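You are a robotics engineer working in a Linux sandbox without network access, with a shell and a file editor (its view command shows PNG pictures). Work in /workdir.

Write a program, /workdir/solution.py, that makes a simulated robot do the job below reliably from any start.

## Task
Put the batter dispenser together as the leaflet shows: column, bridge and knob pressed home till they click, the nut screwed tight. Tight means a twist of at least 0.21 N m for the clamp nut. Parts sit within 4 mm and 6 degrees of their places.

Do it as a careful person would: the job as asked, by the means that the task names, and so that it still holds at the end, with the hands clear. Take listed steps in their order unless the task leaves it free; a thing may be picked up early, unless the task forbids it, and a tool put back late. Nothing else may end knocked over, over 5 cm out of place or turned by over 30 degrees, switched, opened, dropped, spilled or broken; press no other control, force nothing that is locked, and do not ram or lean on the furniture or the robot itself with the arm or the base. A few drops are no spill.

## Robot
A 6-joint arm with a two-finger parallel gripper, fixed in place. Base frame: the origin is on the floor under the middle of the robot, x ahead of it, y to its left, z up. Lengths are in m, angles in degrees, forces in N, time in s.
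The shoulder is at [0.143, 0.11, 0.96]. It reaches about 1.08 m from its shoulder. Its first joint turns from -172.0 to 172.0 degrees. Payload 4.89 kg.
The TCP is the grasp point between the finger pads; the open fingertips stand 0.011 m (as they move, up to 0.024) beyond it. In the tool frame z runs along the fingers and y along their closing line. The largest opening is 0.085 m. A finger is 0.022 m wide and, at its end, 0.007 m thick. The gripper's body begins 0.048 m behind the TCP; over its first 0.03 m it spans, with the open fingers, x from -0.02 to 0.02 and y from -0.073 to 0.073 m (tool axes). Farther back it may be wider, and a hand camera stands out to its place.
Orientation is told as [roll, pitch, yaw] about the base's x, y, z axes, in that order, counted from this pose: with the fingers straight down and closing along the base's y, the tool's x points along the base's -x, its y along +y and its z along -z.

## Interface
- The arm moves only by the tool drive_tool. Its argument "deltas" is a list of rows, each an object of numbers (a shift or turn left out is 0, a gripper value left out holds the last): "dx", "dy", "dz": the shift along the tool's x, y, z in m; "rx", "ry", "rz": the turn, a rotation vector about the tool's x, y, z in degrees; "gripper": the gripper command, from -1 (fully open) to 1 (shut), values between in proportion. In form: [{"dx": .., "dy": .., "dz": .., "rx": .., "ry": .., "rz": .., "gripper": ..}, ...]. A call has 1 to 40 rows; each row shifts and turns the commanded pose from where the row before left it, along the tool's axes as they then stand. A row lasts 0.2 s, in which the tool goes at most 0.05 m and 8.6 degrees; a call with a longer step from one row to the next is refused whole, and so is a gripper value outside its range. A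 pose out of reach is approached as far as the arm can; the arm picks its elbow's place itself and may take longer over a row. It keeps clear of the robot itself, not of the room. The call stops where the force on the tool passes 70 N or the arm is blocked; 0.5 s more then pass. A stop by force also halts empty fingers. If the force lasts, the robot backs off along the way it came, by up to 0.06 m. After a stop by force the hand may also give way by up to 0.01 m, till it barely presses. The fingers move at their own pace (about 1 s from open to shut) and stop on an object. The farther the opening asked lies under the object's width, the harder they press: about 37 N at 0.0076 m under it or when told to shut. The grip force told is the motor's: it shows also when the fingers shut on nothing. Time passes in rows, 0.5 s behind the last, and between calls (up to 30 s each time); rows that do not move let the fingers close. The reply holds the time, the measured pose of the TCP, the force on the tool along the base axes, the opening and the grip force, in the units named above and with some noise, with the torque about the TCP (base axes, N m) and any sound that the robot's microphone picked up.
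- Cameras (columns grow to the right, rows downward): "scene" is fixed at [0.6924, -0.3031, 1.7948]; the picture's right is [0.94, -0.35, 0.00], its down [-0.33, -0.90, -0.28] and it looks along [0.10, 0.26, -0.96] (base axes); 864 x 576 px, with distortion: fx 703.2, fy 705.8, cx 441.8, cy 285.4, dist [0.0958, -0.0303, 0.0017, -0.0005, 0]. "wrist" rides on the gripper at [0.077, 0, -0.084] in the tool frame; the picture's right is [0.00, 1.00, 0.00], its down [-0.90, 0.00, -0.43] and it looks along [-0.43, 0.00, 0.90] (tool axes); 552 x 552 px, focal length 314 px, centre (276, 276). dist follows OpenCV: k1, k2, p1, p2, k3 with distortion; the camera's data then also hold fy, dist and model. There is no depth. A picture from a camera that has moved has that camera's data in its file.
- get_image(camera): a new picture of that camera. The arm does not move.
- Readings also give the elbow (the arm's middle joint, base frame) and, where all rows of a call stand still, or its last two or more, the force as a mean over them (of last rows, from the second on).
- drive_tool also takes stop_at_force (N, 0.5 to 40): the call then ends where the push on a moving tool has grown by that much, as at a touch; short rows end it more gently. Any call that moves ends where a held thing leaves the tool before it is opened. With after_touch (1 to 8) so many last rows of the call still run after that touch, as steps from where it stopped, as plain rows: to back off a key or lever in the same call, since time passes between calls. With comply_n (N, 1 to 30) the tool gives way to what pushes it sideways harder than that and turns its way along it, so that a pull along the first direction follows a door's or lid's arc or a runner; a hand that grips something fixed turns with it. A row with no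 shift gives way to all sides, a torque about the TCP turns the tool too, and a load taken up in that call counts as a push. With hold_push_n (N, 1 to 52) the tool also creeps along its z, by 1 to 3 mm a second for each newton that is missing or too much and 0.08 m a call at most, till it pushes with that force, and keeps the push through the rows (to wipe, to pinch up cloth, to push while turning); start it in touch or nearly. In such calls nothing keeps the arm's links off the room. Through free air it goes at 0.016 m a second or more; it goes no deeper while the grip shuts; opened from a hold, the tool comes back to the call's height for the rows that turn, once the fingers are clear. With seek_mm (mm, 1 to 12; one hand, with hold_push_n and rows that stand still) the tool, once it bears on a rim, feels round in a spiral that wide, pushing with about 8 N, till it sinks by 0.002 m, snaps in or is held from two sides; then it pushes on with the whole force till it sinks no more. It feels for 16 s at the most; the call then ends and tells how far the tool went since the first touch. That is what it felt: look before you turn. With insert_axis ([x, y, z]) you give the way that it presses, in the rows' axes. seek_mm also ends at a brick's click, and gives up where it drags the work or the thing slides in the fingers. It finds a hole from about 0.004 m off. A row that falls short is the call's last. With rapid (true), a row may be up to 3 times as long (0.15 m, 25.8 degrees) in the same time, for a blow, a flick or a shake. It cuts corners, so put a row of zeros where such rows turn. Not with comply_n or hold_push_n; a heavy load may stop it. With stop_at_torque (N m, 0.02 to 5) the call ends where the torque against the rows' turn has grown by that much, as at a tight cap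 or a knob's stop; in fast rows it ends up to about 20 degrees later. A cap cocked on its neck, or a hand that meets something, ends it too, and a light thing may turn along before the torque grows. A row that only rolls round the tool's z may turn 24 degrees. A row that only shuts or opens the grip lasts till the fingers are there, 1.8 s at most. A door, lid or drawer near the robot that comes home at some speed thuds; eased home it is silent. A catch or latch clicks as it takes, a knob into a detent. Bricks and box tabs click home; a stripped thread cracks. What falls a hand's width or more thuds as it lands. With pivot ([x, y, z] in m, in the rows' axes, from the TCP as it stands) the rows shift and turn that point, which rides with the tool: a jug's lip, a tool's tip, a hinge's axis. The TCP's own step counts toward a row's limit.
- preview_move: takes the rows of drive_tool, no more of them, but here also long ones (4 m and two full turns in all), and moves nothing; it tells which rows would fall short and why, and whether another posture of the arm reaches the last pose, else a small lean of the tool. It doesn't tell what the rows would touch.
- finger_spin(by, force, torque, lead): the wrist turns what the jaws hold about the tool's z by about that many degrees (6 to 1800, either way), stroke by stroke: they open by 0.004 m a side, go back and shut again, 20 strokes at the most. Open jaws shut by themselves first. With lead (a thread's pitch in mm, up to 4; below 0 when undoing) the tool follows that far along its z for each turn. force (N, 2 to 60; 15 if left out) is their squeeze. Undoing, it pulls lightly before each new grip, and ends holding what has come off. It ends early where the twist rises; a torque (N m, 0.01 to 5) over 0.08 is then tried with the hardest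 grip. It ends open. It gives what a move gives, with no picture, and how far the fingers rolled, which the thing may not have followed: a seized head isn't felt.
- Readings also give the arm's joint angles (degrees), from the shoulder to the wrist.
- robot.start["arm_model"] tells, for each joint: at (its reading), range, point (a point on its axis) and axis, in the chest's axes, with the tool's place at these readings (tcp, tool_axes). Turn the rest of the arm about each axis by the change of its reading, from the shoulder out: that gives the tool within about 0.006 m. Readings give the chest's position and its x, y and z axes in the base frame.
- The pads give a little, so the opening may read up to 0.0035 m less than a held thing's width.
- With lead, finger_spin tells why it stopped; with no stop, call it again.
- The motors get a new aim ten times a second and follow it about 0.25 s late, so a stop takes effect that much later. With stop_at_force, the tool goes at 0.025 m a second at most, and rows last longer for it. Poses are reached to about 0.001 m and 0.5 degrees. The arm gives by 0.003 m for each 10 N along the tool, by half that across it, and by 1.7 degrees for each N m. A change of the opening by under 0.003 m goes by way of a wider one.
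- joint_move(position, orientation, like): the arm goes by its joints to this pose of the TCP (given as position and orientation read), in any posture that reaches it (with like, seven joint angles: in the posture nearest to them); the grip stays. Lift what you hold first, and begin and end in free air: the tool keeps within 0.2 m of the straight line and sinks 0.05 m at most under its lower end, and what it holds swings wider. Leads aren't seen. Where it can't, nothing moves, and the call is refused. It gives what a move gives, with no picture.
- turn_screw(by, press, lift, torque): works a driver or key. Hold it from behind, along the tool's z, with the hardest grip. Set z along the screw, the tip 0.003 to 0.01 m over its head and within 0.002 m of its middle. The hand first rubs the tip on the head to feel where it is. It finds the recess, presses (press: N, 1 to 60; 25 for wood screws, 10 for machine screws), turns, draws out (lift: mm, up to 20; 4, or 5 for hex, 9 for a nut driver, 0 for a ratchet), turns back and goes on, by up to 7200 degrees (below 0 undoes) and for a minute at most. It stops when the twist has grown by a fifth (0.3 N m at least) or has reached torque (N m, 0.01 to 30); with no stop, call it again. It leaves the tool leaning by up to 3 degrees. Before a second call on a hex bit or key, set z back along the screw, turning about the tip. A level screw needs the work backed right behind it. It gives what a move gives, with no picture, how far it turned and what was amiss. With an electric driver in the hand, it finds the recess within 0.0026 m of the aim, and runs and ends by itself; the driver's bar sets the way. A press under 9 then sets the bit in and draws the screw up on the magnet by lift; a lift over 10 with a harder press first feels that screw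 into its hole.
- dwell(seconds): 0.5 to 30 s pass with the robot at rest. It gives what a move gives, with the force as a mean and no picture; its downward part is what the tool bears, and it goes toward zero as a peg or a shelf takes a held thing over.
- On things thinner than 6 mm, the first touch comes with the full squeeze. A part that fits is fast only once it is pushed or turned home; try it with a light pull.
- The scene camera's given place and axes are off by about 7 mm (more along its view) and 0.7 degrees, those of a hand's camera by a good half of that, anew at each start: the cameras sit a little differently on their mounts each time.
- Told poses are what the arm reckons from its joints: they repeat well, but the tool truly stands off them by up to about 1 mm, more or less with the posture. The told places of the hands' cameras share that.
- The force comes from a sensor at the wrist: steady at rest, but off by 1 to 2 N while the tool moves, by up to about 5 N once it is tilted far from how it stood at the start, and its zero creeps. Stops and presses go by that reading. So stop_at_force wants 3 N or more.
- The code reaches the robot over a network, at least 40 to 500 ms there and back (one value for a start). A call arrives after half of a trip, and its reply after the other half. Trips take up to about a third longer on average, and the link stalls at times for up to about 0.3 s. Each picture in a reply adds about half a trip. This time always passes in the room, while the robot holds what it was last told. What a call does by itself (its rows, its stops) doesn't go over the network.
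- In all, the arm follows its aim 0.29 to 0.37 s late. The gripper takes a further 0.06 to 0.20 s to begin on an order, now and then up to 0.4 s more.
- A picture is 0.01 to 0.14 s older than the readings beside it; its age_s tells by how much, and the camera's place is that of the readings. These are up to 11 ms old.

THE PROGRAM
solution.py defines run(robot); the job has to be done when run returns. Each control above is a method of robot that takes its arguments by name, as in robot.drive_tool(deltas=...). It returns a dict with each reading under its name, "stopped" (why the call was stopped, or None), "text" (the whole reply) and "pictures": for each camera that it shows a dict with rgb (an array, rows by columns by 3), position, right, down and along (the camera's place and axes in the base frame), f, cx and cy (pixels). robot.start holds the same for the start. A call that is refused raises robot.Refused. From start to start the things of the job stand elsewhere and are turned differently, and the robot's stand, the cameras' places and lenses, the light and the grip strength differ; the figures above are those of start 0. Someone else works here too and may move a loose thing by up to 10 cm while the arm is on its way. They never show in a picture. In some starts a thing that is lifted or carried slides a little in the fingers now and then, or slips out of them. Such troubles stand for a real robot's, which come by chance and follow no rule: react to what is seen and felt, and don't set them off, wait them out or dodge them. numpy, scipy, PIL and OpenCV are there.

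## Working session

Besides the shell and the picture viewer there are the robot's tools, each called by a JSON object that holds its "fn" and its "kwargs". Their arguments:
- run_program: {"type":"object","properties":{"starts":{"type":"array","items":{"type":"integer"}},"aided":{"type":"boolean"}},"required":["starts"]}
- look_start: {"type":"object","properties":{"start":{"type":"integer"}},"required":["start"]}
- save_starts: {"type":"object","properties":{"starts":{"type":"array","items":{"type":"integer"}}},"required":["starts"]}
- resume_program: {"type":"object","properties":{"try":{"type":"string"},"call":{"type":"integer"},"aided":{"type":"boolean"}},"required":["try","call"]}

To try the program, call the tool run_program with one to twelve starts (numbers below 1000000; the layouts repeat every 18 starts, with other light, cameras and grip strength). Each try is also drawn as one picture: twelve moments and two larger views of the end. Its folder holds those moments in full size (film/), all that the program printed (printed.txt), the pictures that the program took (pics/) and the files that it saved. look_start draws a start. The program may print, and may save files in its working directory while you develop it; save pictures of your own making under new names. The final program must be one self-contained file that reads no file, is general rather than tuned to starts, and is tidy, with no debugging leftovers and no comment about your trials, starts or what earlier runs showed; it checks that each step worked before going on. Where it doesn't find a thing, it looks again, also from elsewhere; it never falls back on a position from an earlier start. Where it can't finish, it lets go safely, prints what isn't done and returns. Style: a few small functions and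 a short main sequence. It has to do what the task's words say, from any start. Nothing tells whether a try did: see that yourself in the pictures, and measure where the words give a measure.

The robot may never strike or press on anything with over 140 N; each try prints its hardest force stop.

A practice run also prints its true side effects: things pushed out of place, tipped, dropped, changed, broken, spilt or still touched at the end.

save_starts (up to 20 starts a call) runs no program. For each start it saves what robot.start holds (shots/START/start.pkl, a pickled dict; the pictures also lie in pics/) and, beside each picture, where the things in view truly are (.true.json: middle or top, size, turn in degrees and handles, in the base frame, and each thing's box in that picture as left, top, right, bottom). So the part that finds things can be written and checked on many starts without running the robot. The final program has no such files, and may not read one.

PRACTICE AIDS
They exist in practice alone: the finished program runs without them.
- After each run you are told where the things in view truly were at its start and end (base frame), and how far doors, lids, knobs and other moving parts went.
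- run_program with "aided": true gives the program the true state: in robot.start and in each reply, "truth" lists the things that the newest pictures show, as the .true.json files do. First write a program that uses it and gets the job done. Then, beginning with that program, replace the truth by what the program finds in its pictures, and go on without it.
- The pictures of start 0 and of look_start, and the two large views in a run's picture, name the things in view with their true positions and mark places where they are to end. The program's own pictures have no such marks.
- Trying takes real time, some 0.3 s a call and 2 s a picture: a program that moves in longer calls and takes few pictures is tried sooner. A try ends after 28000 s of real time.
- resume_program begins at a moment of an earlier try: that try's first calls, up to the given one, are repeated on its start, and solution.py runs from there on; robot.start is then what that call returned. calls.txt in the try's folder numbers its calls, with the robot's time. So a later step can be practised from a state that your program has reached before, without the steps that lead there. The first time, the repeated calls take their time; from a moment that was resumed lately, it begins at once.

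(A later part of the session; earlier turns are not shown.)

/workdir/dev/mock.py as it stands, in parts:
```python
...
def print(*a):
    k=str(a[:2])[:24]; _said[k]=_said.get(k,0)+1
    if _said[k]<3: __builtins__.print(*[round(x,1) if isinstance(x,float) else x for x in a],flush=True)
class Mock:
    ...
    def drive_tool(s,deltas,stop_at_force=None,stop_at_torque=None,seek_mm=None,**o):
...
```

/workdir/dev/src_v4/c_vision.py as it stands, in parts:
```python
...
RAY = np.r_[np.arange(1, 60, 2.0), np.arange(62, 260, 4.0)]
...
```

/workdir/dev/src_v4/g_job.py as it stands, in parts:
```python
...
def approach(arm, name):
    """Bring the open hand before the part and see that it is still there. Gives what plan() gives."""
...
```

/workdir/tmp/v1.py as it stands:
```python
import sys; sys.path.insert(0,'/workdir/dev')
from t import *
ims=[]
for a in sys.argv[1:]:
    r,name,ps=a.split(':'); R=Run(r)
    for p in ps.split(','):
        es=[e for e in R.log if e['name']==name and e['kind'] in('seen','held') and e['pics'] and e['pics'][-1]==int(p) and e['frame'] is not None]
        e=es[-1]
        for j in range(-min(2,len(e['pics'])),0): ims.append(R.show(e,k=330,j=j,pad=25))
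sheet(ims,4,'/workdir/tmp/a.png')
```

View /workdir/tmp/a.png

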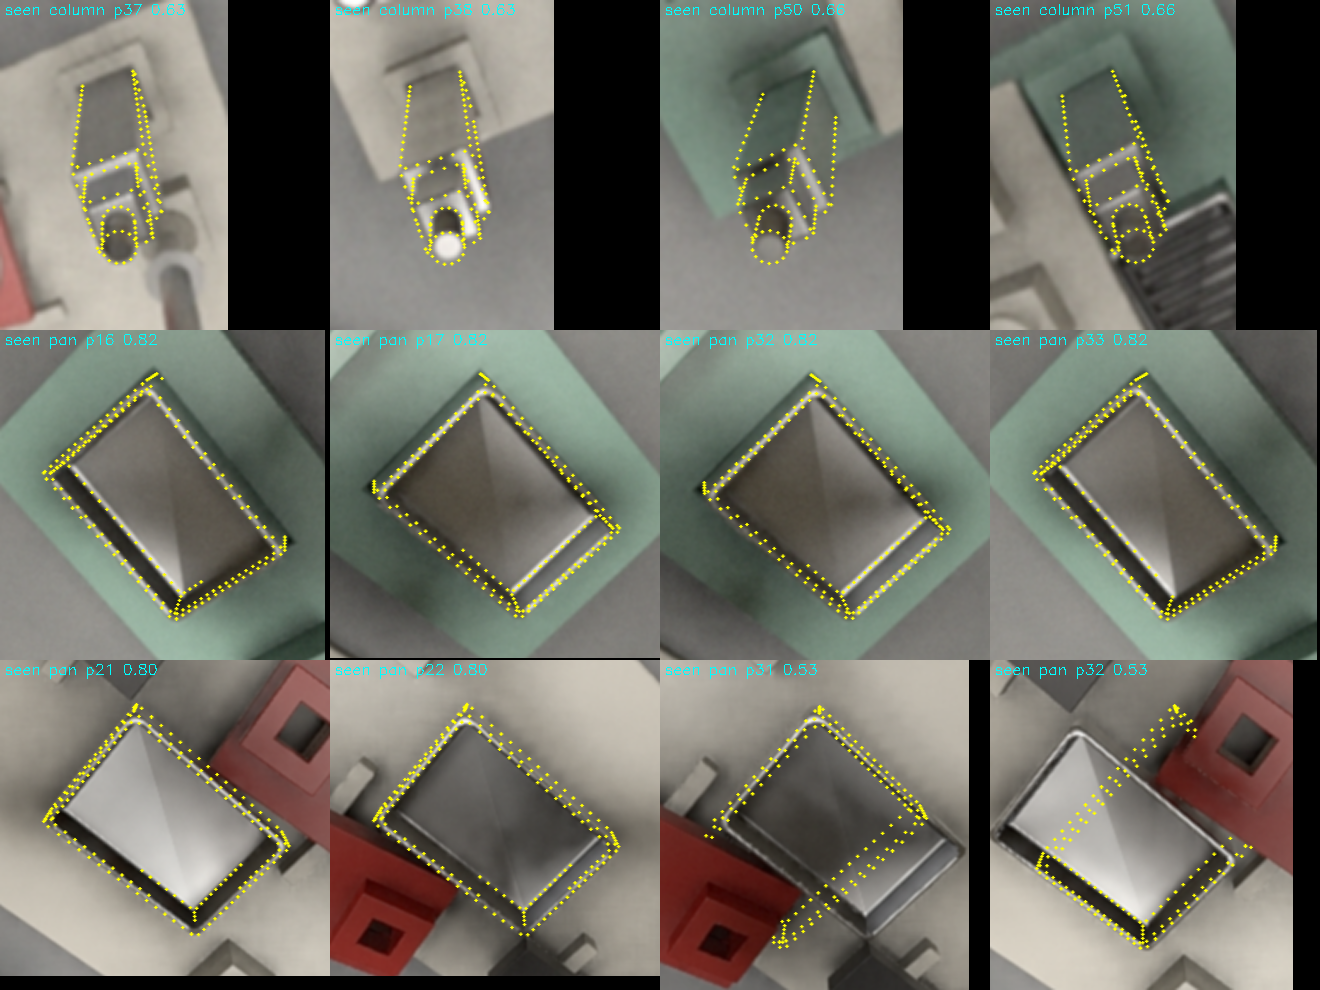

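```bash
cd /workdir && grep "arm\|HEARD\|STOP" runs/021_start9/log.txt | grep -v "seen\|there" | cut -c1-150 | head -40; echo; grep -h "grip arm" runs/021_start*/log.txt | cut -c1-110; sed -n '/slipped/q;p' runs/021_start11/log.txt | tail -3 | cut -c1-160
```

```text
[222 #76 p23] STOP stopped in row 5: it sank and bears again, or is held from two sides; the commanded pose is now the 
[302 #107 p31] HEARD snap -> 1
[348 #124 p37] sits arm [-360.7   16.9 -130.3] 139.92
[363 #131 p38] grip arm 32 41.1 [-0.3  0.2  0.1  0.2  0.0 -0.1] lean 10.39 
[368 #133 p38] STOP stopped in row 8: the held thing left the tool; the commanded pose is now the measured one
[368 #133 p38] TROUBLE the arm slipped out of the fingers
[431 #153 p46] sits arm [-354.7    3.7 -130.4] 136.23
[456 #160 p47] grip arm 32 40.3 [ 0.7  0.5  0.5  0.1 -0.3 -0.2] lean 11.81 
[459 #161 p47] STOP stopped in row 6: the held thing left the tool; the commanded pose is now the measured one
[459 #161 p47] TROUBLE the arm slipped out of the fingers
[521 #181 p55] sits arm [-357.3    0.9 -130.4] 137.98
[547 #188 p56] grip arm 32 40.9 [ 0.0 -0.1  0.8 -0.0 -0.3  0.2] lean 10.66 
[555 #190 p56] HEARD thud -> 1
[555 #190 p56] STOP stopped in row 25: the held thing left the tool; the commanded pose is now the measured one
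[555 #190 p56] TROUBLE the arm slipped out of the fingers
[622 #210 p64] sits arm [-301.4  -10.4 -120.9] 147.54
[654 #217 p65] grip arm 32 40.6 [ 0.2  0.5  0.2  0.0 -0.1  0.1] lean 10.79 
[664 #220 p66] held arm 0.51 0.55 0.53 [ 0.1 -0.0 -0.1 -0.1 -0.3 -0.2] err [-0.0 -0.4 -0.8] tilt 1/0
[672 #223 p66] touch arm [ 0.0  0.1 20.5] F [-0.8  0.8 -2.5] M [-8.0 -8.0 -2.0] o 32 stop
[676 #224 p66] push arm [0.1 0.1 0.5] F [-0.3  1.1  0.6] M [-12.0   6.0  -1.0] o 32 stop
[694 #231 p68] sits arm [-0.0  0.4 -1.5] 1.48
[1017 #342 p76] HEARD pop -> 0
[1017 #342 p76] STOP stopped in row 8: the torque grew by the amount asked; the commanded pose is now the measured one
[1027 #349 p76] HEARD snap -> 1
[1028 #350 p76] HEARD pop -> 0
[1054 #363 p77] HEARD snap -> 1
[1383 #482 p108] HEARD snap -> 2
[1463 #512 p116] HEARD snap -> 3

[685 #208 p66] grip arm 32 36.6 [-1.0 -0.3  0.2  0.1  0.1 -0.0] lean 9.4 
[540 #166 p54] grip arm 32 20.5 [-0.3  0.3 -0.9  0.1  0.0  0.4] lean 21.0 spare
[615 #192 p60] grip arm 32 20.6 [-0.3  0.7  0.2 -0.0  0.0 -0.0] lean 14.0 
[479 #142 p43] grip arm 0 11.2 [-0.3 -0.2  0.6 -0.6  0.1  0.2] lean 9.0 
[570 #169 p52] grip arm 32 20.7 [-0.4 -0.4 -0.2 -0.3  0.2  0.4] lean 0.0 
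[324 #129 p38] grip arm 32 29.4 [-0.2 -0.1 -0.0 -0.2  0.4 -0.4] lean 0.51 
[338 #129 p38] grip arm 32 23.6 [ 0.6 -0.1 -0.2 -0.2 -0.2 -0.3] lean 3.69 
[355 #129 p38] grip arm 32 39.2 [ 0.2 -0.2  0.6 -0.2  0.3 -0.0] lean 8.31 
[340 #129 p38] grip arm 32 31.1 [0.4 0.0 0.5 0.1 0.1 0.0] lean 8.48 
[365 #129 p38] grip arm 32 20.8 [-0.5 -0.0  0.1  0.5 -0.0 -0.4] lean 0.73 
[332 #128 p38] grip arm 32 41.6 [-0.0  0.3 -0.2  0.1  0.2 -0.3] lean 0.0 
[374 #129 p38] grip arm 32 35.8 [-0.0 -0.0 -0.1  0.1 -0.3 -0.3] lean 14.24 
[363 #131 p38] grip arm 32 41.1 [-0.3  0.2  0.1  0.2  0.0 -0.1] lean 10.39 
[456 #160 p47] grip arm 32 40.3 [ 0.7  0.5  0.5  0.1 -0.3 -0.2] lean 11.81 
[547 #188 p56] grip arm 32 40.9 [ 0.0 -0.1  0.8 -0.0 -0.3  0.2] lean 10.66 
[654 #217 p65] grip arm 32 40.6 [ 0.2  0.5  0.2  0.0 -0.1  0.1] lean 10.79 
[274 #90 p29] sits column [-200.7   10.0    2.2] 4.41
[282 #93 p30] there column 0.38 [0.0 0.0]
[291 #97 p30] grip column 20 21.4 [ 0.3 -0.3 -0.1  0.1 -0.3 -0.1] lean 0.0 
```

```bash
cd /workdir && export OMP_NUM_THREADS=1 && grep "seen arm\|there arm" runs/021_start9/log.txt | cut -c1-150 | head -16; python tmp/v1.py 21_9:arm:37,46,55,64; sed -n '131,134p;160,162p;188,191p' runs/021_start9/calls.txt
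```

```text
[69 #20 p9] seen arm 0.9 of89  err [-0.5 -1.1 -0.5] tilt 10/11
[348 #124 p37] seen arm 0.87 0.87/0.89 [ 0.8 -0.5  0.1 -0.0  0.0 -0.0] err [-0.1 -0.3 -0.4] tilt 10/11
[354 #127 p38] there arm 0.67 [0.0 0.0]
[394 #143 p42] seen arm 0.89 of93  err [ 1.4 -0.3 -2.0] tilt 12/12
[431 #153 p46] seen arm 0.88 of93  err [-0.1 -0.5 -1.5] tilt 12/12
[447 #156 p47] there arm 0.63 [-0.0  0.0]
[484 #171 p51] seen arm 0.89 of93  err [-1.1 -0.5 -0.8] tilt 11/11
[521 #181 p55] seen arm 0.88 of93  err [-0.7 -0.2 -0.5] tilt 11/11
[538 #184 p56] there arm 0.66 [-0.0 -0.0]
[582 #200 p60] seen arm 0.83 of93  err [-2.2 -0.1  0.2] tilt 11/11
[622 #210 p64] seen arm 0.89 of93  err [-0.8  0.5 -1.0] tilt 11/11
[644 #213 p65] there arm 0.65 [0.0 0.0]
[694 #231 p68] seen arm 0.88 0.70/0.88 [-0.6  0.2 -1.5  0.0  1.4  0.4] err [-0.5  0.2 -1.6] tilt 1/2
[1076 #371 p79] seen arm 0.87 0.77/0.87 [ 0.1 -2.2  1.7  0.3 -1.7 -2.4] err [-1.2 -0.2 -0.9] tilt 0/0
[1114 #386 p83] there arm 0.47 [-0.7  0.7]
131 363.0 s drive_tool
132 365.1 s drive_tool
133 368.1 s drive_tool
134 370.1 s drive_tool
160 456.0 s drive_tool
161 458.6 s drive_tool
162 460.3 s drive_tool
188 546.6 s drive_tool
189 548.8 s drive_tool
190 555.1 s drive_tool
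191 557.1 s drive_tool
```

View /workdir/tmp/a.png

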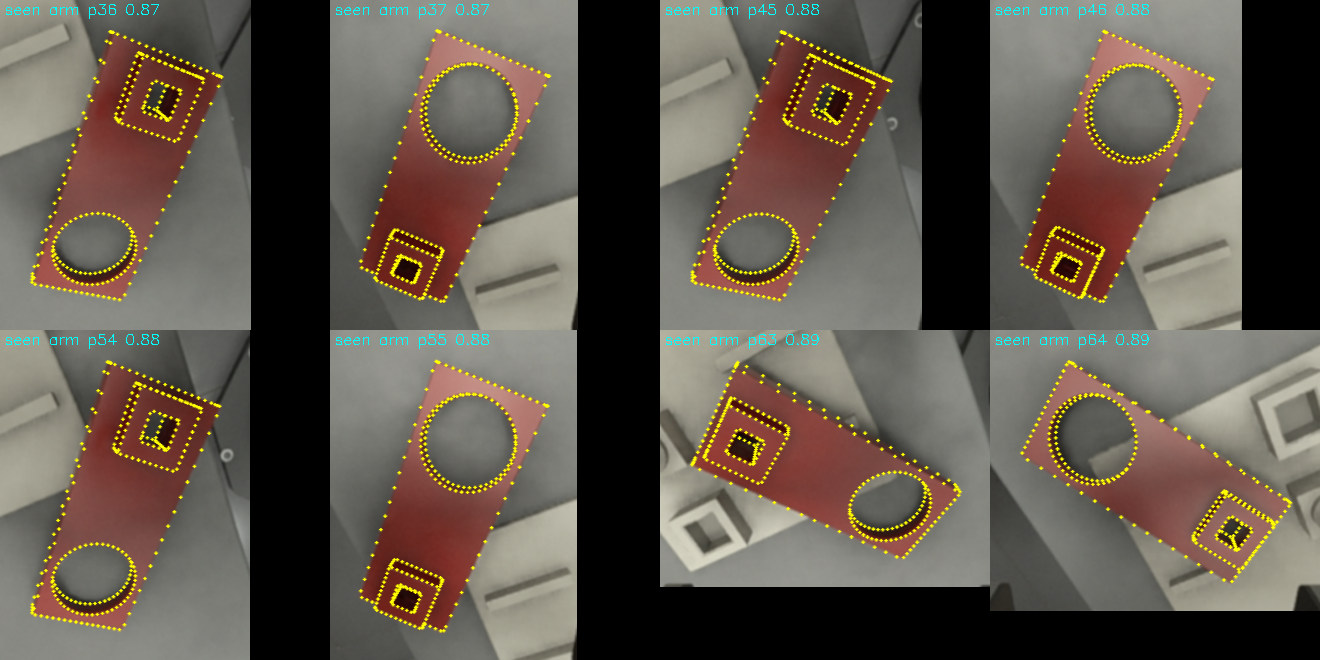

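```bash
cd /workdir && cp solution.py tmp/solution_v4.py && cat > solution.py <<'E'
import numpy as np
from scipy.spatial.transform import Rotation
def run(robot):
    r=robot.start
    def say(r,tag):
        T={t['name']:t for t in r.get('truth') or []}
        s=' '.join(f"{k[:8]} {np.round(np.array(T[k]['centre'])*1000-np.array(r['position'])*1000,1)} t{T[k]['tilt']} y{T[k]['yaw']}" for k in ('ring arm',) if k in T)
        b=T.get('draining board',{}).get('tilt')
        print(tag,round(r['clock'],1),np.round(r['wrist_force'],1),np.round(r['moment'],2),round(r['opening']*1000,1),r['grip_force'],s,'board',b,r['stopped'] and r['stopped'][:40])
    say(r,'start')
    R=Rotation.from_euler('xyz',r['orientation'],degrees=True).as_matrix()@np.diag([-1,1,-1]); up=R[2]
    say(robot.drive_tool(deltas=[{}]*3),'rest')
    for d in (2,2,2,2,4,4,8,8,20,0,0,0):
        v=up*d/1000
        say(robot.drive_tool(deltas=[dict(dx=v[0],dy=v[1],dz=v[2]),{},{},{}]),d)
E
```

```text
(no output)
```

{"fn": "resume_program", "kwargs": {"try": "021_start4", "call": 125, "aided": true}}

```text
start 4: the program ran to its end; ended at 402 s after 13 calls; force stops 0; side effects: bd column is still touched; picture: runs/022_start4/film.png
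truly, at the start (base frame, m): drip pan middle [0.788, 0.166, 0.757], turned -45.0 degrees; drip grate middle [0.866, 0.088, 0.761], turned -45.0 degrees; ring arm middle [0.621, 0.211, 0.766], turned -51.0 degrees; batter hopper middle [0.956, -0.01, 0.801], turned -45.0 degrees; plunger rod middle [0.728, 0.227, 0.822], turned -45.0 degrees; return spring middle [0.762, -0.02, 0.758], turned 99.0 degrees; stand column middle [0.687, 0.268, 0.833], turned -45.0 degrees; clamp nut middle [0.718, 0.015, 0.748], turned 26.0 degrees; guide bridge middle [0.786, 0.05, 0.759], turned -45.0 degrees; plunger knob middle [0.888, -0.165, 0.755], turned -164.0 degrees; draining board middle [0.81, 0.088, 0.755], turned -45.0 degrees
truly, at the end (base frame, m): drip pan middle [0.954, 0.191, 0.763], turned 135.0 degrees; drip grate middle [0.954, 0.191, 0.771], turned -45.0 degrees; ring arm middle [0.621, 0.211, 0.766], turned -51.0 degrees; batter hopper middle [0.956, -0.01, 0.801], turned -45.0 degrees; plunger rod middle [0.728, 0.227, 0.822], turned -45.0 degrees; return spring middle [0.762, -0.02, 0.758], turned 99.0 degrees; stand column middle [0.686, 0.268, 0.885], turned -51.0 degrees; clamp nut middle [0.718, 0.015, 0.748], turned 26.0 degrees; guide bridge middle [0.786, 0.05, 0.759], turned -45.0 degrees; plunger knob middle [0.888, -0.165, 0.755], turned -164.0 degrees; draining board middle [0.81, 0.088, 0.755], turned -45.0 degrees; folded yellow t-shirt middle [0.696, 0.527, 0.771], turned -44.0 degrees; dispenser base middle [0.933, 0.212, 0.761], turned -45.0 degrees; folded yellow t-shirt middle [0.7, 0.537, 0.75], turned -46.0 degrees
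start 381.9 [ 0.7 -0.1  0.3] [-0.07  0.06  0.08] 20.0 23.5 ring arm [ -65.4  -57.7 -110.2] t11 y-51.0 board 0 None
rest 383.2 [1.  0.3 0.1] [-0.11  0.07  0.1 ] 20.0 23.3 ring arm [ -65.4  -57.7 -110.2] t11 y-51.0 board 0 None
2 384.8 [ 0.4  0.6 -5.4] [-0.11  0.02  0.08] 20.0 22.7 ring arm [ -65.5  -57.7 -110.4] t11 y-51.0 board 0 None
2 386.4 [ 0.7  0.3 -5.1] [-0.08  0.13  0.07] 20.0 22.9 ring arm [ -65.5  -57.7 -112.8] t11 y-51.0 board 0 None
2 388.0 [ 1.4  0.1 -5.3] [-0.06  0.26  0.05] 20.0 22.4 ring arm [ -65.7  -57.4 -114.2] t11 y-51.0 board 0 None
2 389.6 [ 2.   1.2 -2. ] [-0.13 -0.03  0.03] 20.0 23.1 ring arm [ -65.2  -57.5 -118.2] t11 y-51.0 board 0 None
4 391.1 [ 0.4  0.5 -3.1] [-0.16  0.05  0.01] 20.0 22.7 ring arm [ -65.6  -57.6 -121.4] t11 y-51.0 board 0 None
4 392.7 [ 0.7 -0.1 -2.4] [-0.08  0.12  0.01] 20.0 22.5 ring arm [ -65.8  -57.3 -125.9] t11 y-51.0 board 0 None
8 394.3 [ 0.9  0.3 -2.6] [-0.06  0.16 -0.01] 20.0 23.0 ring arm [ -65.8  -57.4 -133.7] t11 y-51.0 board 0 None
8 395.9 [ 0.9  1.3 -2.5] [-0.18  0.15 -0.01] 20.0 22.8 ring arm [ -65.6  -57.5 -142.2] t11 y-51.0 board 0 None
20 397.4 [ 0.8  0.4 -2.3] [-0.07  0.13  0.  ] 20.0 23.0 ring arm [ -65.4  -57.5 -162.1] t11 y-51.0 board 0 None
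0 399.0 [ 0.4  0.5 -2.3] [-0.09  0.08 -0.01] 20.0 22.6 ring arm [ -65.5  -57.5 -162.5] t11 y-51.0 board 0 None
0 400.6 [ 0.7  0.7 -2. ] [-0.11  0.12  0.  ] 20.0 22.6 ring arm [ -65.5  -57.5 -162.5] t11 y-51.0 board 0 None
0 402.2 [ 0.8  0.6 -2.7] [-0.11  0.13  0.  ] 20.0 22.5 ring arm [ -65.5  -57.5 -162.5] t11 y-51.0 board 0 None
```

{"fn": "resume_program", "kwargs": {"try": "021_start9", "call": 160, "aided": true}}

```text
start 9: the program ran to its end; ended at 478 s after 13 calls; force stops 0; side effects: none; picture: runs/023_start9/film.png
truly, at the start (base frame, m): drip pan middle [0.647, 0.095, 0.757], turned -45.0 degrees; drip grate middle [0.725, 0.018, 0.761], turned -45.0 degrees; ring arm middle [0.423, 0.167, 0.757], turned 95.0 degrees; batter hopper middle [0.814, -0.08, 0.801], turned -45.0 degrees; plunger rod middle [0.586, 0.156, 0.822], turned -45.0 degrees; return spring middle [0.603, -0.085, 0.758], turned 35.0 degrees; stand column middle [0.545, 0.197, 0.833], turned -45.0 degrees; clamp nut middle [0.896, -0.28, 0.748], turned -160.0 degrees; guide bridge middle [0.644, -0.021, 0.759], turned -45.0 degrees; plunger knob middle [0.665, -0.145, 0.755], turned -154.0 degrees; draining board middle [0.668, 0.018, 0.755], turned -45.0 degrees; dispenser base middle [0.792, 0.141, 0.761], turned -45.0 degrees
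truly, at the end (base frame, m): drip pan middle [0.812, 0.12, 0.763], turned -45.0 degrees; drip grate middle [0.81, 0.12, 0.771], turned -45.0 degrees; ring arm middle [0.428, 0.152, 0.758], turned 93.0 degrees; batter hopper middle [0.814, -0.08, 0.801], turned -45.0 degrees; plunger rod middle [0.586, 0.156, 0.822], turned -45.0 degrees; return spring middle [0.603, -0.085, 0.758], turned 35.0 degrees; stand column middle [0.746, 0.187, 0.831], turned -45.0 degrees; clamp nut middle [0.896, -0.28, 0.748], turned -160.0 degrees; guide bridge middle [0.644, -0.021, 0.759], turned -45.0 degrees; plunger knob middle [0.665, -0.145, 0.755], turned -154.0 degrees; draining board middle [0.668, 0.018, 0.755], turned -45.0 degrees; dispenser base middle [0.792, 0.141, 0.761], turned -45.0 degrees; folded yellow t-shirt middle [0.555, 0.456, 0.771], turned -44.0 degrees; folded yellow t-shirt middle [0.559, 0.466, 0.75], turned -46.0 degrees
start 456.0 [-0.2 -0.2  0.1] [-0.06 -0.04  0.  ] 32.0 40.7 ring arm [  3.6  53.4 -23.9] t12 y91.0 board 0 None
rest 457.6 [-0.6 -0.3  0.2] [-0.08 -0.08  0.01] 32.0 41.2 ring arm [  3.6  53.4 -23.9] t12 y91.0 board 0 None
2 459.4 [-0.6  0.2 -0.9] [-0.13 -0.06 -0.02] 32.0 40.6 ring arm [  3.5  53.5 -24.4] t12 y91.0 board 0 None
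2 461.2 [-0.5  0.  -1.9] [-0.12 -0.04 -0.02] 32.0 41.6 ring arm [  3.6  53.6 -23.9] t12 y91.0 board 0 None
2 462.9 [-0.1  0.  -1.8] [-0.11  0.01  0.  ] 32.0 40.7 ring arm [  4.5  53.5 -24.2] t12 y91.0 board 0 None
2 464.7 [-0.5  0.  -2.1] [-0.1  -0.08  0.01] 32.0 40.4 ring arm [  4.7  53.6 -24.6] t12 y91.0 board 0 None
4 466.5 [-0.1 -0.1  0. ] [-0.01 -0.03 -0.01] 0.0 27.6 ring arm [  3.4  52.1 -36. ] t11 y93.0 board 0 None
4 467.5 [-0.8 -0.1  0. ] [-0.01 -0.1   0.  ] 0.0 33.1 ring arm [  3.4  52.  -36.2] t11 y93.0 board 0 stopped in row 1: the held thing left th
8 469.3 [ 0.  -0.3  0.3] [ 0.03 -0.01  0.  ] 0.0 33.3 ring arm [  3.4  51.9 -44. ] t11 y93.0 board 0 None
8 471.0 [-0.7 -0.2  0.1] [-0.02 -0.11 -0.01] 0.0 32.9 ring arm [  3.6  52.  -51.8] t11 y93.0 board 0 None
20 472.8 [ 0.1 -0.3  0.4] [0.02 0.01 0.01] 0.0 32.6 ring arm [  3.5  52.1 -71.8] t11 y93.0 board 0 None
0 474.6 [-0.1  0.   0.4] [-0.02 -0.01 -0.02] 0.0 32.6 ring arm [  3.5  52.1 -71.8] t11 y93.0 board 0 None
0 476.4 [0.  0.  0.3] [-0.02  0.   -0.02] 0.0 32.9 ring arm [  3.5  52.1 -71.8] t11 y93.0 board 0 None
0 478.2 [-0.2  0.2  0.2] [-0.04 -0.02 -0.02] 0.0 33.0 ring arm [  3.5  52.1 -71.8] t11 y93.0 board 0 None
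```

```bash
cd /workdir && cp tmp/solution_v4.py solution.py
for s in 0 2 5 6 9 10 11 12 13 14 15; do echo "S$s: $(grep 'HEARD\|tighten\|press ' runs/021_start$s/log.txt | sed -E 's/^\[([0-9]+) #[0-9]+ p[0-9]+\] /\1 /; s/HEARD //; s/ -> .*//; s/tighten.*\((.*)\)/T(\1)/; s/(press [a-z]+).*/\1/' | tr '\n' ';')"; done; cat tmp/a3.py | head -20
```

```text
S0: 627 snap;1038 pop;1047 snap;1048 pop;1059 T(35, 29);1078 snap;1078 press column;1384 snap, pop;1386 snap;1460 snap;
S2: 302 snap;726 pop;737 snap;738 pop;761 T(28, -29);798 T(27, -32);808 snap;816 pop;831 T(29, -35);851 snap;851 press column;1104 pop;1138 snap;1138 press column;1211 snap;1370 snap;
S5: 278 snap;657 pop;666 snap;666 pop;676 T(29, 151);694 snap;694 press column;991 snap, pop;994 snap;1064 snap;
S6: 311 snap;747 pop;758 snap;759 pop;767 T(32, 161);787 snap;787 press column;858 pop;863 snap;955 pop;989 snap;989 press column;1155 snap;1252 snap;
S9: 302 snap;555 thud;1017 pop;1027 snap;1028 pop;1034 T(30, 227);1054 snap;1054 press column;1383 snap;1463 snap;
S10: 479 snap;796 T(11, -67);969 T(13, 134);1004 T(9, 82);1059 T(8, 168);1114 T(10, -107);1123 pop;1130 snap;1132 pop;1144 snap;1145 pop;1155 T(31, 156);1179 snap;1179 press column;1251 pop;1288 snap;1288 press column;1577 snap;1658 snap;
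S11: 427 snap;427 press column;972 pop;984 snap;986 pop;1004 T(30, 158);1028 snap;1028 press column;1379 snap, pop;1419 snap;1419 press column;1496 snap;
S12: 270 snap;656 pop;670 T(31, -15);688 snap;688 press column;986 snap, pop;987 snap;1060 snap;
S13: 280 snap;691 pop;724 T(29, 129);744 snap;744 press column;1068 snap;1145 snap;
S14: 294 snap;717 pop;728 snap;729 pop;734 T(33, 86);754 snap;754 press column;823 pop;888 snap;888 press column;970 pop;1003 snap;1003 press column;1082 pop;1166 snap;1166 press column;1236 snap;1316 snap;
S15: 281 snap;679 pop;688 snap;689 pop;700 T(29, 3);718 snap;718 press column;785 pop;818 snap;818 press column;1056 snap;1132 snap;
import sys; sys.path.insert(0,'/workdir/dev')
from t import *
import os
for n in sys.argv[2:]:
    r=Run(n); last=None; out=[]
    for i,p in enumerate(r.pics):
        for t in p['truth'] or []:
            if NAMES.get(t['name'])==sys.argv[1]:
                k=(round(t['yaw']),t['tilt'],round(t['centre'][2]*1000))
                if k!=last: out.append(f"p{i}:{k}".replace(' ',''))
                last=k
    print(n,' '.join(out))
```

```bash
cd /workdir && export OMP_NUM_THREADS=1 && python tmp/a3.py column 21_9 21_13 21_12 21_14 21_6 21_2 | sed -E 's/,[0-9]{3}\)/)/g' | cut -c1-420; python tmp/a3.py arm 21_9 21_13 21_12 21_14 | sed -E 's/,[0-9]{3}\)/)/g' | cut -c1-420; grep -h "seen arm" runs/021_start{9,13,12,14,6,2}/log.txt | grep -v "of[0-9]" | cut -c1-110 | tail -22
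```

```text
21_9 p0:(-45,0) p31:(-44,1) p32:(-45,0) p77:(-47,0)
21_13 p0:(-45,0) p31:(-46,0) p32:(-45,0) p50:(-47,0)
21_12 p0:(-45,0) p31:(-45,0) p32:(-45,0) p50:(-47,0) p57:(-46,0)
21_14 p0:(-45,0) p31:(-46,1) p32:(-46,0) p50:(-47,0) p57:(-45,1) p63:(-45,0) p69:(-45,1) p71:(-45,0) p77:(-45,1) p88:(-45,0)
21_6 p0:(-45,0) p31:(-45,1) p32:(-45,0) p50:(-47,0) p65:(-45,1) p67:(-45,0)
21_2 p0:(-45,0) p31:(-45,0) p32:(-45,0) p50:(-47,0) p75:(-45,1) p78:(-45,0)
21_9 p0:(95,11) p39:(91,12) p48:(93,11) p57:(168,11) p66:(-45,0) p67:(-45,2) p77:(-47,0)
21_13 p0:(138,4) p39:(-46,1) p40:(-45,2) p50:(-47,0)
21_12 p0:(-45,0) p39:(-46,1) p40:(-45,2) p50:(-47,0) p57:(-46,0)
21_14 p0:(-28,8) p39:(-45,0) p40:(-46,2) p50:(-47,0) p57:(-45,1) p63:(-45,0) p69:(-45,1) p71:(-45,0) p77:(-45,1) p88:(-45,0)
[348 #124 p37] seen arm 0.87 0.87/0.89 [ 0.8 -0.5  0.1 -0.0  0.0 -0.0] err [-0.1 -0.3 -0.4] tilt 10/11
[694 #231 p68] seen arm 0.88 0.70/0.88 [-0.6  0.2 -1.5  0.0  1.4  0.4] err [-0.5  0.2 -1.6] tilt 1/2
[1076 #371 p79] seen arm 0.87 0.77/0.87 [ 0.1 -2.2  1.7  0.3 -1.7 -2.4] err [-1.2 -0.2 -0.9] tilt 0/0
[324 #122 p37] seen arm 0.88 0.88/0.88 [ 0.1 -0.9  0.6 -0.0 -0.0  0.1] err [ 0.5  0.0 -0.3] tilt 4/4
[377 #142 p41] seen arm 0.87 0.72/0.87 [-0.5 -0.5 -1.1 -0.3  1.6 -0.3] err [ 0.2 -0.4 -0.1] tilt 2/2
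[766 #297 p52] seen arm 0.84 0.72/0.84 [-0.1 -1.4  1.4  0.4 -1.7 -1.6] err [-0.2 -0.2  0.3] tilt 0/0
[311 #122 p37] seen arm 0.85 0.79/0.85 [ 0.6  0.7 -2.4 -0.3 -0.4 -0.3] err [ 0.3  0.2 -0.3] tilt 1/0
[356 #142 p41] seen arm 0.88 0.74/0.88 [-0.2 -0.3 -0.8 -0.3  1.7 -0.1] err [ 0.1  0.0 -0.6] tilt 2/2
[708 #283 p52] seen arm 0.84 0.67/0.84 [ 0.2 -1.5  1.3  0.6 -1.8 -1.6] err [-0.1  0.0 -0.3] tilt 0/0
[339 #122 p37] seen arm 0.87 0.84/0.87 [ 0.4  0.6  0.3  2.1  0.1 -0.4] err [-0.6  0.2  0.9] tilt 8/8
[391 #142 p41] seen arm 0.91 0.79/0.91 [-0.8 -0.4 -0.9 -0.1  1.4 -0.8] err [-0.3  0.0 -0.3] tilt 1/2
[776 #281 p52] seen arm 0.86 0.77/0.86 [ 0.1 -1.2  1.9  0.6 -1.4 -1.4] err [-0.3  0.2  0.6] tilt 1/0
[860 #312 p60] seen arm 0.72 0.72/0.70 [ 2.0  1.5 -0.3  0.0  0.0  1.8] err [0.1 0.8 1.4] tilt 1/1
[358 #122 p37] seen arm 0.89 0.89/0.89 [ 0.3  0.5 -0.6  0.1 -0.0  0.3] err [ 0.1 -0.5 -0.0] tilt 14/14
[418 #144 p41] seen arm 0.92 0.78/0.92 [-1.0 -0.5 -1.0 -0.1  1.3  0.3] err [-0.3 -0.6 -0.7] tilt 1/2
[810 #285 p52] seen arm 0.87 0.78/0.87 [-0.1 -2.0  1.4  0.8 -1.6 -2.4] err [-0.1  0.1 -0.4] tilt 1/0
[347 #122 p37] seen arm 0.87 0.87/0.84 [-0.4 -0.6 -0.7 -0.0 -0.0 -0.1] err [ 0.6 -0.2  0.3] tilt 1/0
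[406 #143 p41] seen arm 0.87 0.68/0.87 [-0.0 -0.0 -1.2  0.1  1.8 -0.1] err [ 0.1 -0.4 -0.7] tilt 2/2
[873 #346 p54] seen arm 0.84 0.74/0.84 [ 0.4 -1.7  1.5  0.4 -1.6 -1.9] err [-0.1 -0.8 -0.2] tilt 0/0
```

```bash
cd /workdir && grep -h "tighten\|stroke lean" runs/021_start{10,11,13,2,0}/log.txt | cut -c1-150; grep "turned\|quick" runs/021_start10/log.txt | cut -c1-120 | tail -14; grep -h "turned 1[0-2]" runs/021_start{11,2}/log.txt | cut -c1-120
```

```text
[732 #236 p71] stroke lean 21.0
[796 #274 p72] tighten [0, 0, -2, 4, 6, 5, 5, 6, 6, 6, 6, 7, 8, 9, 3, 8, 7, 7, 6, 11, 9, 9] (11, -67)
[969 #347 p73] tighten [0, 2, 4, 5, 8, 1, 8, 5, 2, 7, 11, 5, 8, 9, 9, 4, 11, 2, 6, 8, 12, 13] (13, 134)
[1004 #376 p74] tighten [0, -1, 2, 1, 2, -2, 2, 3, 3, 4, 2, 1, 0, 3, 5, 1, 7, 5, 6, 7, 9, 4] (9, 82)
[1059 #413 p75] tighten [0, 0, 0, 4, 3, 1, 3, 0, 5, 7, 3, 5, 1, -1, 2, 2, 0, 4, 5, 3, 4, 8] (8, 168)
[1114 #450 p76] tighten [0, 4, 6, 3, 0, 10, 6, 6, 2, 4, 5, 2, 8, 7, 7, 10, 7, 2, 5, 3, 7, 2] (10, -107)
[1155 #476 p77] tighten [0, 26, 21, 18, 14, 13, 16, 0, 11, 20, 31] (31, 156)
[698 #213 p63] stroke lean 7.0
[1004 #317 p64] tighten [0, 1, 8, 11, 15, 15, 17, 15, 11, 9, 6, 1, 12, 17, 23, 30] (30, 158)
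[450 #172 p49] stroke lean 0.0
[724 #282 p50] tighten [0, 2, 8, 10, 15, 19, 19, 27, 26, 23, 20, 19, 17, 15, 12, 10, 7, 1, 6, 13, 21, 29] (29, 129)
[486 #173 p49] stroke lean 0.0
[761 #283 p50] tighten [0, 12, 7, 7, 5, 2, 12, 12, 15, 21, 22, 28, 27, 24, 19, 18, 17, 12, 14, 12, 9, 3] (28, -29)
[798 #312 p51] tighten [0, 24, 22, 22, 17, 17, 11, 11, 11, 6, 4, 17, 23, 27, 22, 23, 20, 17, 15, 15, 12, 8] (27, -32)
[831 #331 p52] tighten [0, 17, 22, 29] (29, -35)
[797 #251 p77] stroke lean 0.0
[1059 #352 p78] tighten [0, 14, 17, 21, 26, 28, 28, 23, 18, 8, 15, 23, 35] (35, 29)
[845 #290 p72] turned 5  [-4.0  5.2 32.3] F [-1.4 -1.0 -1.4] M [ 15.0 -15.0  12.0] o 27 
[857 #294 p72] turned 6  [-3.3  4.6 32.3] F [-1.0 -0.8 -1.7] M [ 8.0 -1.0  7.0] o 28 
[868 #298 p72] turned 7  [-3.1  4.6 32.5] F [-3.0 -2.1 -1.4] M [12.0 -1.0  5.0] o 28 
[881 #302 p72] turned 8  [-3.3  4.8 32.0] F [-2.6 -2.3 -1.3] M [16.0 -6.0  8.0] o 27 
[895 #306 p72] turned 9  [-2.9  4.3 32.1] F [-2.9 -2.6 -1.4] M [19.0  3.0  7.0] o 28 
[906 #310 p72] turned 10  [-3.2  4.5 32.3] F [ 0.1 -2.1 -1.0] M [11.0  0.0  6.0] o 28 
[920 #314 p72] turned 11  [-3.3  4.9 32.4] F [-0.5 -1.2 -2.0] M [11.0 -1.0  4.0] o 27 
[933 #318 p72] turned 12  [-5.3  3.1 32.1] F [ 0.7 -1.5 -1.1] M [7.0 3.0 2.0] o 28 stop
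[1014 #380 p74] quick  [-3.2  4.7 32.4] F [ 1.4 -3.5 -1.0] M [ 2.0 -3.0  2.0] o 27 
[1023 #384 p74] quick  [-3.5  5.1 32.1] F [ 0.9 -3.7  0.3] M [ 2.0 10.0  7.0] o 28 
[1067 #417 p75] quick  [-3.6  5.6 32.1] F [ 0.1 -3.2 -1.0] M [12.0 -5.0  9.0] o 28 
[1077 #421 p75] quick  [-3.3  5.1 31.9] F [ 0.6 -4.4 -1.6] M [19.0  0.0  9.0] o 27 
[1123 #454 p76] quick  [-3.9  6.0 32.0] F [-0.4 -2.3 -1.4] M [ 7.0  6.0 31.0] o 28 
[1132 #458 p76] quick  [-3.4  5.8 31.8] F [-0.5 -1.9 -1.3] M [ 6.0  6.0 24.0] o 27 
[853 #258 p63] turned 10  [-1.7  0.9 30.6] F [-0.1 -0.5  0.3] M [13.0 -2.0  0.0] o 27 
[867 #262 p63] turned 11  [-2.3  1.5 30.2] F [ 3.2 -0.1 -1.7] M [ 6.0 -2.0  4.0] o 28 
[880 #266 p63] turned 12  [-1.9  1.6 30.6] F [ 0.2 -2.1  0.1] M [ 7.0 -2.0  4.0] o 28 
[623 #218 p49] turned 10  [ 0.0 -0.2 29.3] F [0.4 0.1 0.3] M [-1.0  2.0  1.0] o 28 
[634 #222 p49] turned 11  [-0.2  0.1 30.0] F [0.2 0.2 2.6] M [-2.0  1.0  3.0] o 27 
[646 #226 p49] turned 12  [-0.1 -0.3 29.9] F [-0.1  0.1  0.0] M [-5.0  1.0  4.0] o 28 
```

```bash
cd /workdir && for s in 0 2 5 6 9 10 11 12 13 14 15; do echo "S$s: $(sed -n '/held spring/,/sits spring/p' runs/021_start$s/log.txt | grep -v 'STOP\|HEARD' | sed -E 's/^\[[0-9]+ #[0-9]+ p([0-9]+)\] /p\1 /; s/ M \[.*//; s/ +/ /g; s/spring //' | grep 'there rod\|touch\|push\|seek\|sits\|held' | tr '\n' ';' | cut -c1-330)"; done; echo; grep -h "seek \|push " runs/021_start{0,2,5,6,9,10,11,12,13,14,15}/log.txt | awk '{print $4,$5}' | sort | uniq -c
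```

```text
S0: p100 held err [-0.2 0.1 -0.1] tilt 0/0;p100 there rod 0.46 [0.6 0.8];p100 touch [0.3 0.0 0.4] F [0.9 0.3 0.6];p101 there rod 0.22 [1.3 1.6];p103 sits [ 0.5 3.5 -0.0] 0.0;
S2: p74 held err [ 0.0 -0.1 -0.2] tilt 0/0;p74 there rod 0.31 [0.0 0.0];p74 touch [ 1.4 -1.2 -1.2] F [1.1 0.1 0.4];p75 there rod 0.13 [-1.8 1.3];p77 sits [ 2.1 -3.9 0.0] 0.0;
S5: p72 held err [ 1.0 -0.7 0.0] tilt 0/0;p72 there rod 0.41 [0.0 0.0];p72 touch [ 0.4 -0.6 0.3] F [-1.6 -1.1 0.4];p73 there rod 0.14 [12.7 2.8];p75 sits [-0.2 -0.0 0.0] 0.0;
S6: p72 held err [ 0.3 -0.3 0.2] tilt 0/0;p72 there rod 0.44 [0.5 0.9];p72 touch [0.3 0.1 0.3] F [ 0.3 -0.4 1.5];p73 there rod 0.17 [1.0 1.7];p75 sits [ 0.4 0.7 -0.0] 0.0;
S9: p99 held err [ 0.1 -0.6 -0.8] tilt 0/0;p99 there rod 0.37 [0.0 0.0];p99 touch [0.3 0.5 0.3] F [-0.9 1.7 1.4];p100 there rod 0.15 [7.0 4.9];p102 sits [-0.4 2.8 -0.0] 0.0;
S10: p102 held err [-0.5 1.4 -0.9] tilt 0/0;p102 there rod 0.25 [ 0.6 -0.8];p102 touch [0.5 0.1 0.0] F [-0.8 -0.9 3.1];p103 there rod 0.14 [ 1.4 -0.3];p105 sits [1.2 0.2 0.0] 0.0;
S11: p86 held err [ 0.2 0.7 -0.8] tilt 0/0;p86 there rod 0.27 [0.9 0.5];p86 touch [ 0.3 -0.3 -0.3] F [ 0.1 -1.1 3.6];p87 there rod 0.04 [-11.6 -1.6];p89 sits [-0.1 0.2 0.0] 0.0;
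S12: p72 held err [ 0.2 -0.7 0.2] tilt 0/0;p72 there rod 0.29 [0.0 0.0];p72 touch [ 1.3 -0.9 0.8] F [-0.6 0.1 1.2];p73 there rod 0.1 [-3.0 0.9];p75 sits [ 0.8 -0.2 -0.0] 0.0;
S13: p72 held err [0.4 0.4 1.5] tilt 0/0;p72 there rod 0.43 [-0.8 -0.7];p72 touch [-0.3 -0.4 1.1] F [-0.4 0.2 1.2];p73 there rod 0.18 [-0.1 -1.4];p75 sits [-0.6 -0.5 -0.0] 0.0;
S14: p76 held err [-0.8 -0.2 -0.4] tilt 1/1;p76 there rod 0.29 [-0.0 -0.0];p76 touch [ 1.5 -0.2 0.1] F [ 0.8 0.2 -0.3];p77 there rod 0.12 [-2.6 2.5];p79 sits [ 3.6 -6.5 -3.5] 3.18;
S15: p72 held err [-0.1 -0.0 0.8] tilt 1/1;p72 there rod 0.38 [0.0 0.0];p72 touch [ 0.5 -0.1 0.6] F [0.2 0.6 1.4];p73 there rod 0.2 [-1.9 1.2];p75 sits [ 0.6 -0.1 0.0] 0.0;

      6 push arm
      4 push bridge
      9 push column
      1 push grate
      2 push hopper
      1 seek arm
      1 seek grate
```

```bash
cd /workdir && for s in 0 2 5 6 9 10 11 12 13 14 15; do echo "S$s: $(grep '\] grip ' runs/021_start$s/log.txt | awk '{printf "%s(%s) ", $5,$6}') | hopper: $(grep 'sits hopper' runs/021_start$s/log.txt | awk '{printf "%s ", $NF}')"; done; sed -n '/held spring/,/grip bridge/p' runs/021_start14/log.txt | grep "spring" | cut -c1-150; grep -h "SLID" runs/021_start*/log.txt | cut -c1-140
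```

```text
S0: pan(3) pan(3) pan(56) grate(48) column(20) arm(32) nut(28) hopper(4) rod(12) spring(19) bridge(26) knob(30)  | hopper: 1.16 0.43 0.54 
S2: pan(56) grate(48) column(20) arm(32) nut(28) hopper(4) rod(12) spring(19) bridge(26) knob(0) knob(30)  | hopper: 1.16 0.03 1.12 
S5: pan(56) grate(48) column(20) arm(32) nut(27) hopper(4) rod(12) spring(19) bridge(26) knob(30)  | hopper: 0.18 1.84 1.99 
S6: pan(56) grate(48) column(20) arm(32) nut(28) hopper(4) rod(12) spring(20) bridge(26) knob(30)  | hopper: 0.54 0.65 0.38 
S9: pan(56) grate(48) column(20) arm(32) arm(32) arm(32) arm(32) nut(28) hopper(4) rod(12) spring(20) bridge(26) knob(30)  | hopper: 0.41 0.78 0.11 
S10: pan(56) grate(48) column(20) arm(32) arm(32) nut(27) hopper(6) rod(12) spring(19) bridge(26) knob(30)  | hopper: 0.41 0.08 0.7 
S11: pan(56) grate(48) column(20) arm(0) arm(32) nut(28) hopper(5) rod(12) spring(19) bridge(26) knob(30)  | hopper: 1.03 0.29 0.83 
S12: pan(56) grate(48) column(20) arm(32) nut(28) hopper(4) rod(12) spring(19) bridge(26) knob(30)  | hopper: 1.3 1.21 0.06 
S13: pan(56) grate(48) column(20) arm(32) nut(27) hopper(4) rod(12) spring(19) bridge(26) knob(30)  | hopper: 1.0 1.27 1.4 
S14: pan(56) grate(48) column(20) arm(32) nut(27) hopper(4) rod(12) spring(19) bridge(26) knob(30)  | hopper: 0.41 2.43 1.64 1.64 0.76 1.41 
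S15: pan(56) grate(48) column(20) arm(32) nut(28) hopper(4) rod(12) spring(20) bridge(26) knob(29)  | hopper: 0.34 0.76 0.26 
[1068 #380 p76] held spring err [-0.8 -0.2 -0.4] tilt 1/1
[1082 #384 p76] touch spring [ 1.5 -0.2  0.1] F [ 0.8  0.2 -0.3] M [-5.0 10.0 -1.0] o 19 stop
[1101 #392 p79] seen spring 0.54 0.38/0.54 [ 4.4 -7.0 -3.4 -2.0 -2.5  1.7] err [ 0.3 -4.6 -1.9] tilt 3/1
[1101 #392 p79] sits spring [ 3.6 -6.5 -3.5] 3.18
[1152 #412 p87] seen spring 0.55 0.55/0.38 [-0.0  5.5  0.2 -0.3  0.2 -5.9] err [ 0.2  1.0 -2.0] tilt 3/1
[1152 #412 p87] sits spring [-0.9  3.2 -3.5] 3.18
[1152 #412 p87] sits spring [-0.9  3.2 -3.5] 3.18
[389 #128 p40] SLID column 0.19 0.34 0.62 [-0.8  0.1  5.3 -0.4 14.1  0.1] err [-0.1 -0.1 -1.5] tilt 14/12
[444 #139 p42] SLID column 0.3 0.38 0.72 [-1.1  0.1 -2.3  0.7  9.3 -0.2] err [ 0.5  0.4 -0.4] tilt 10/9
```

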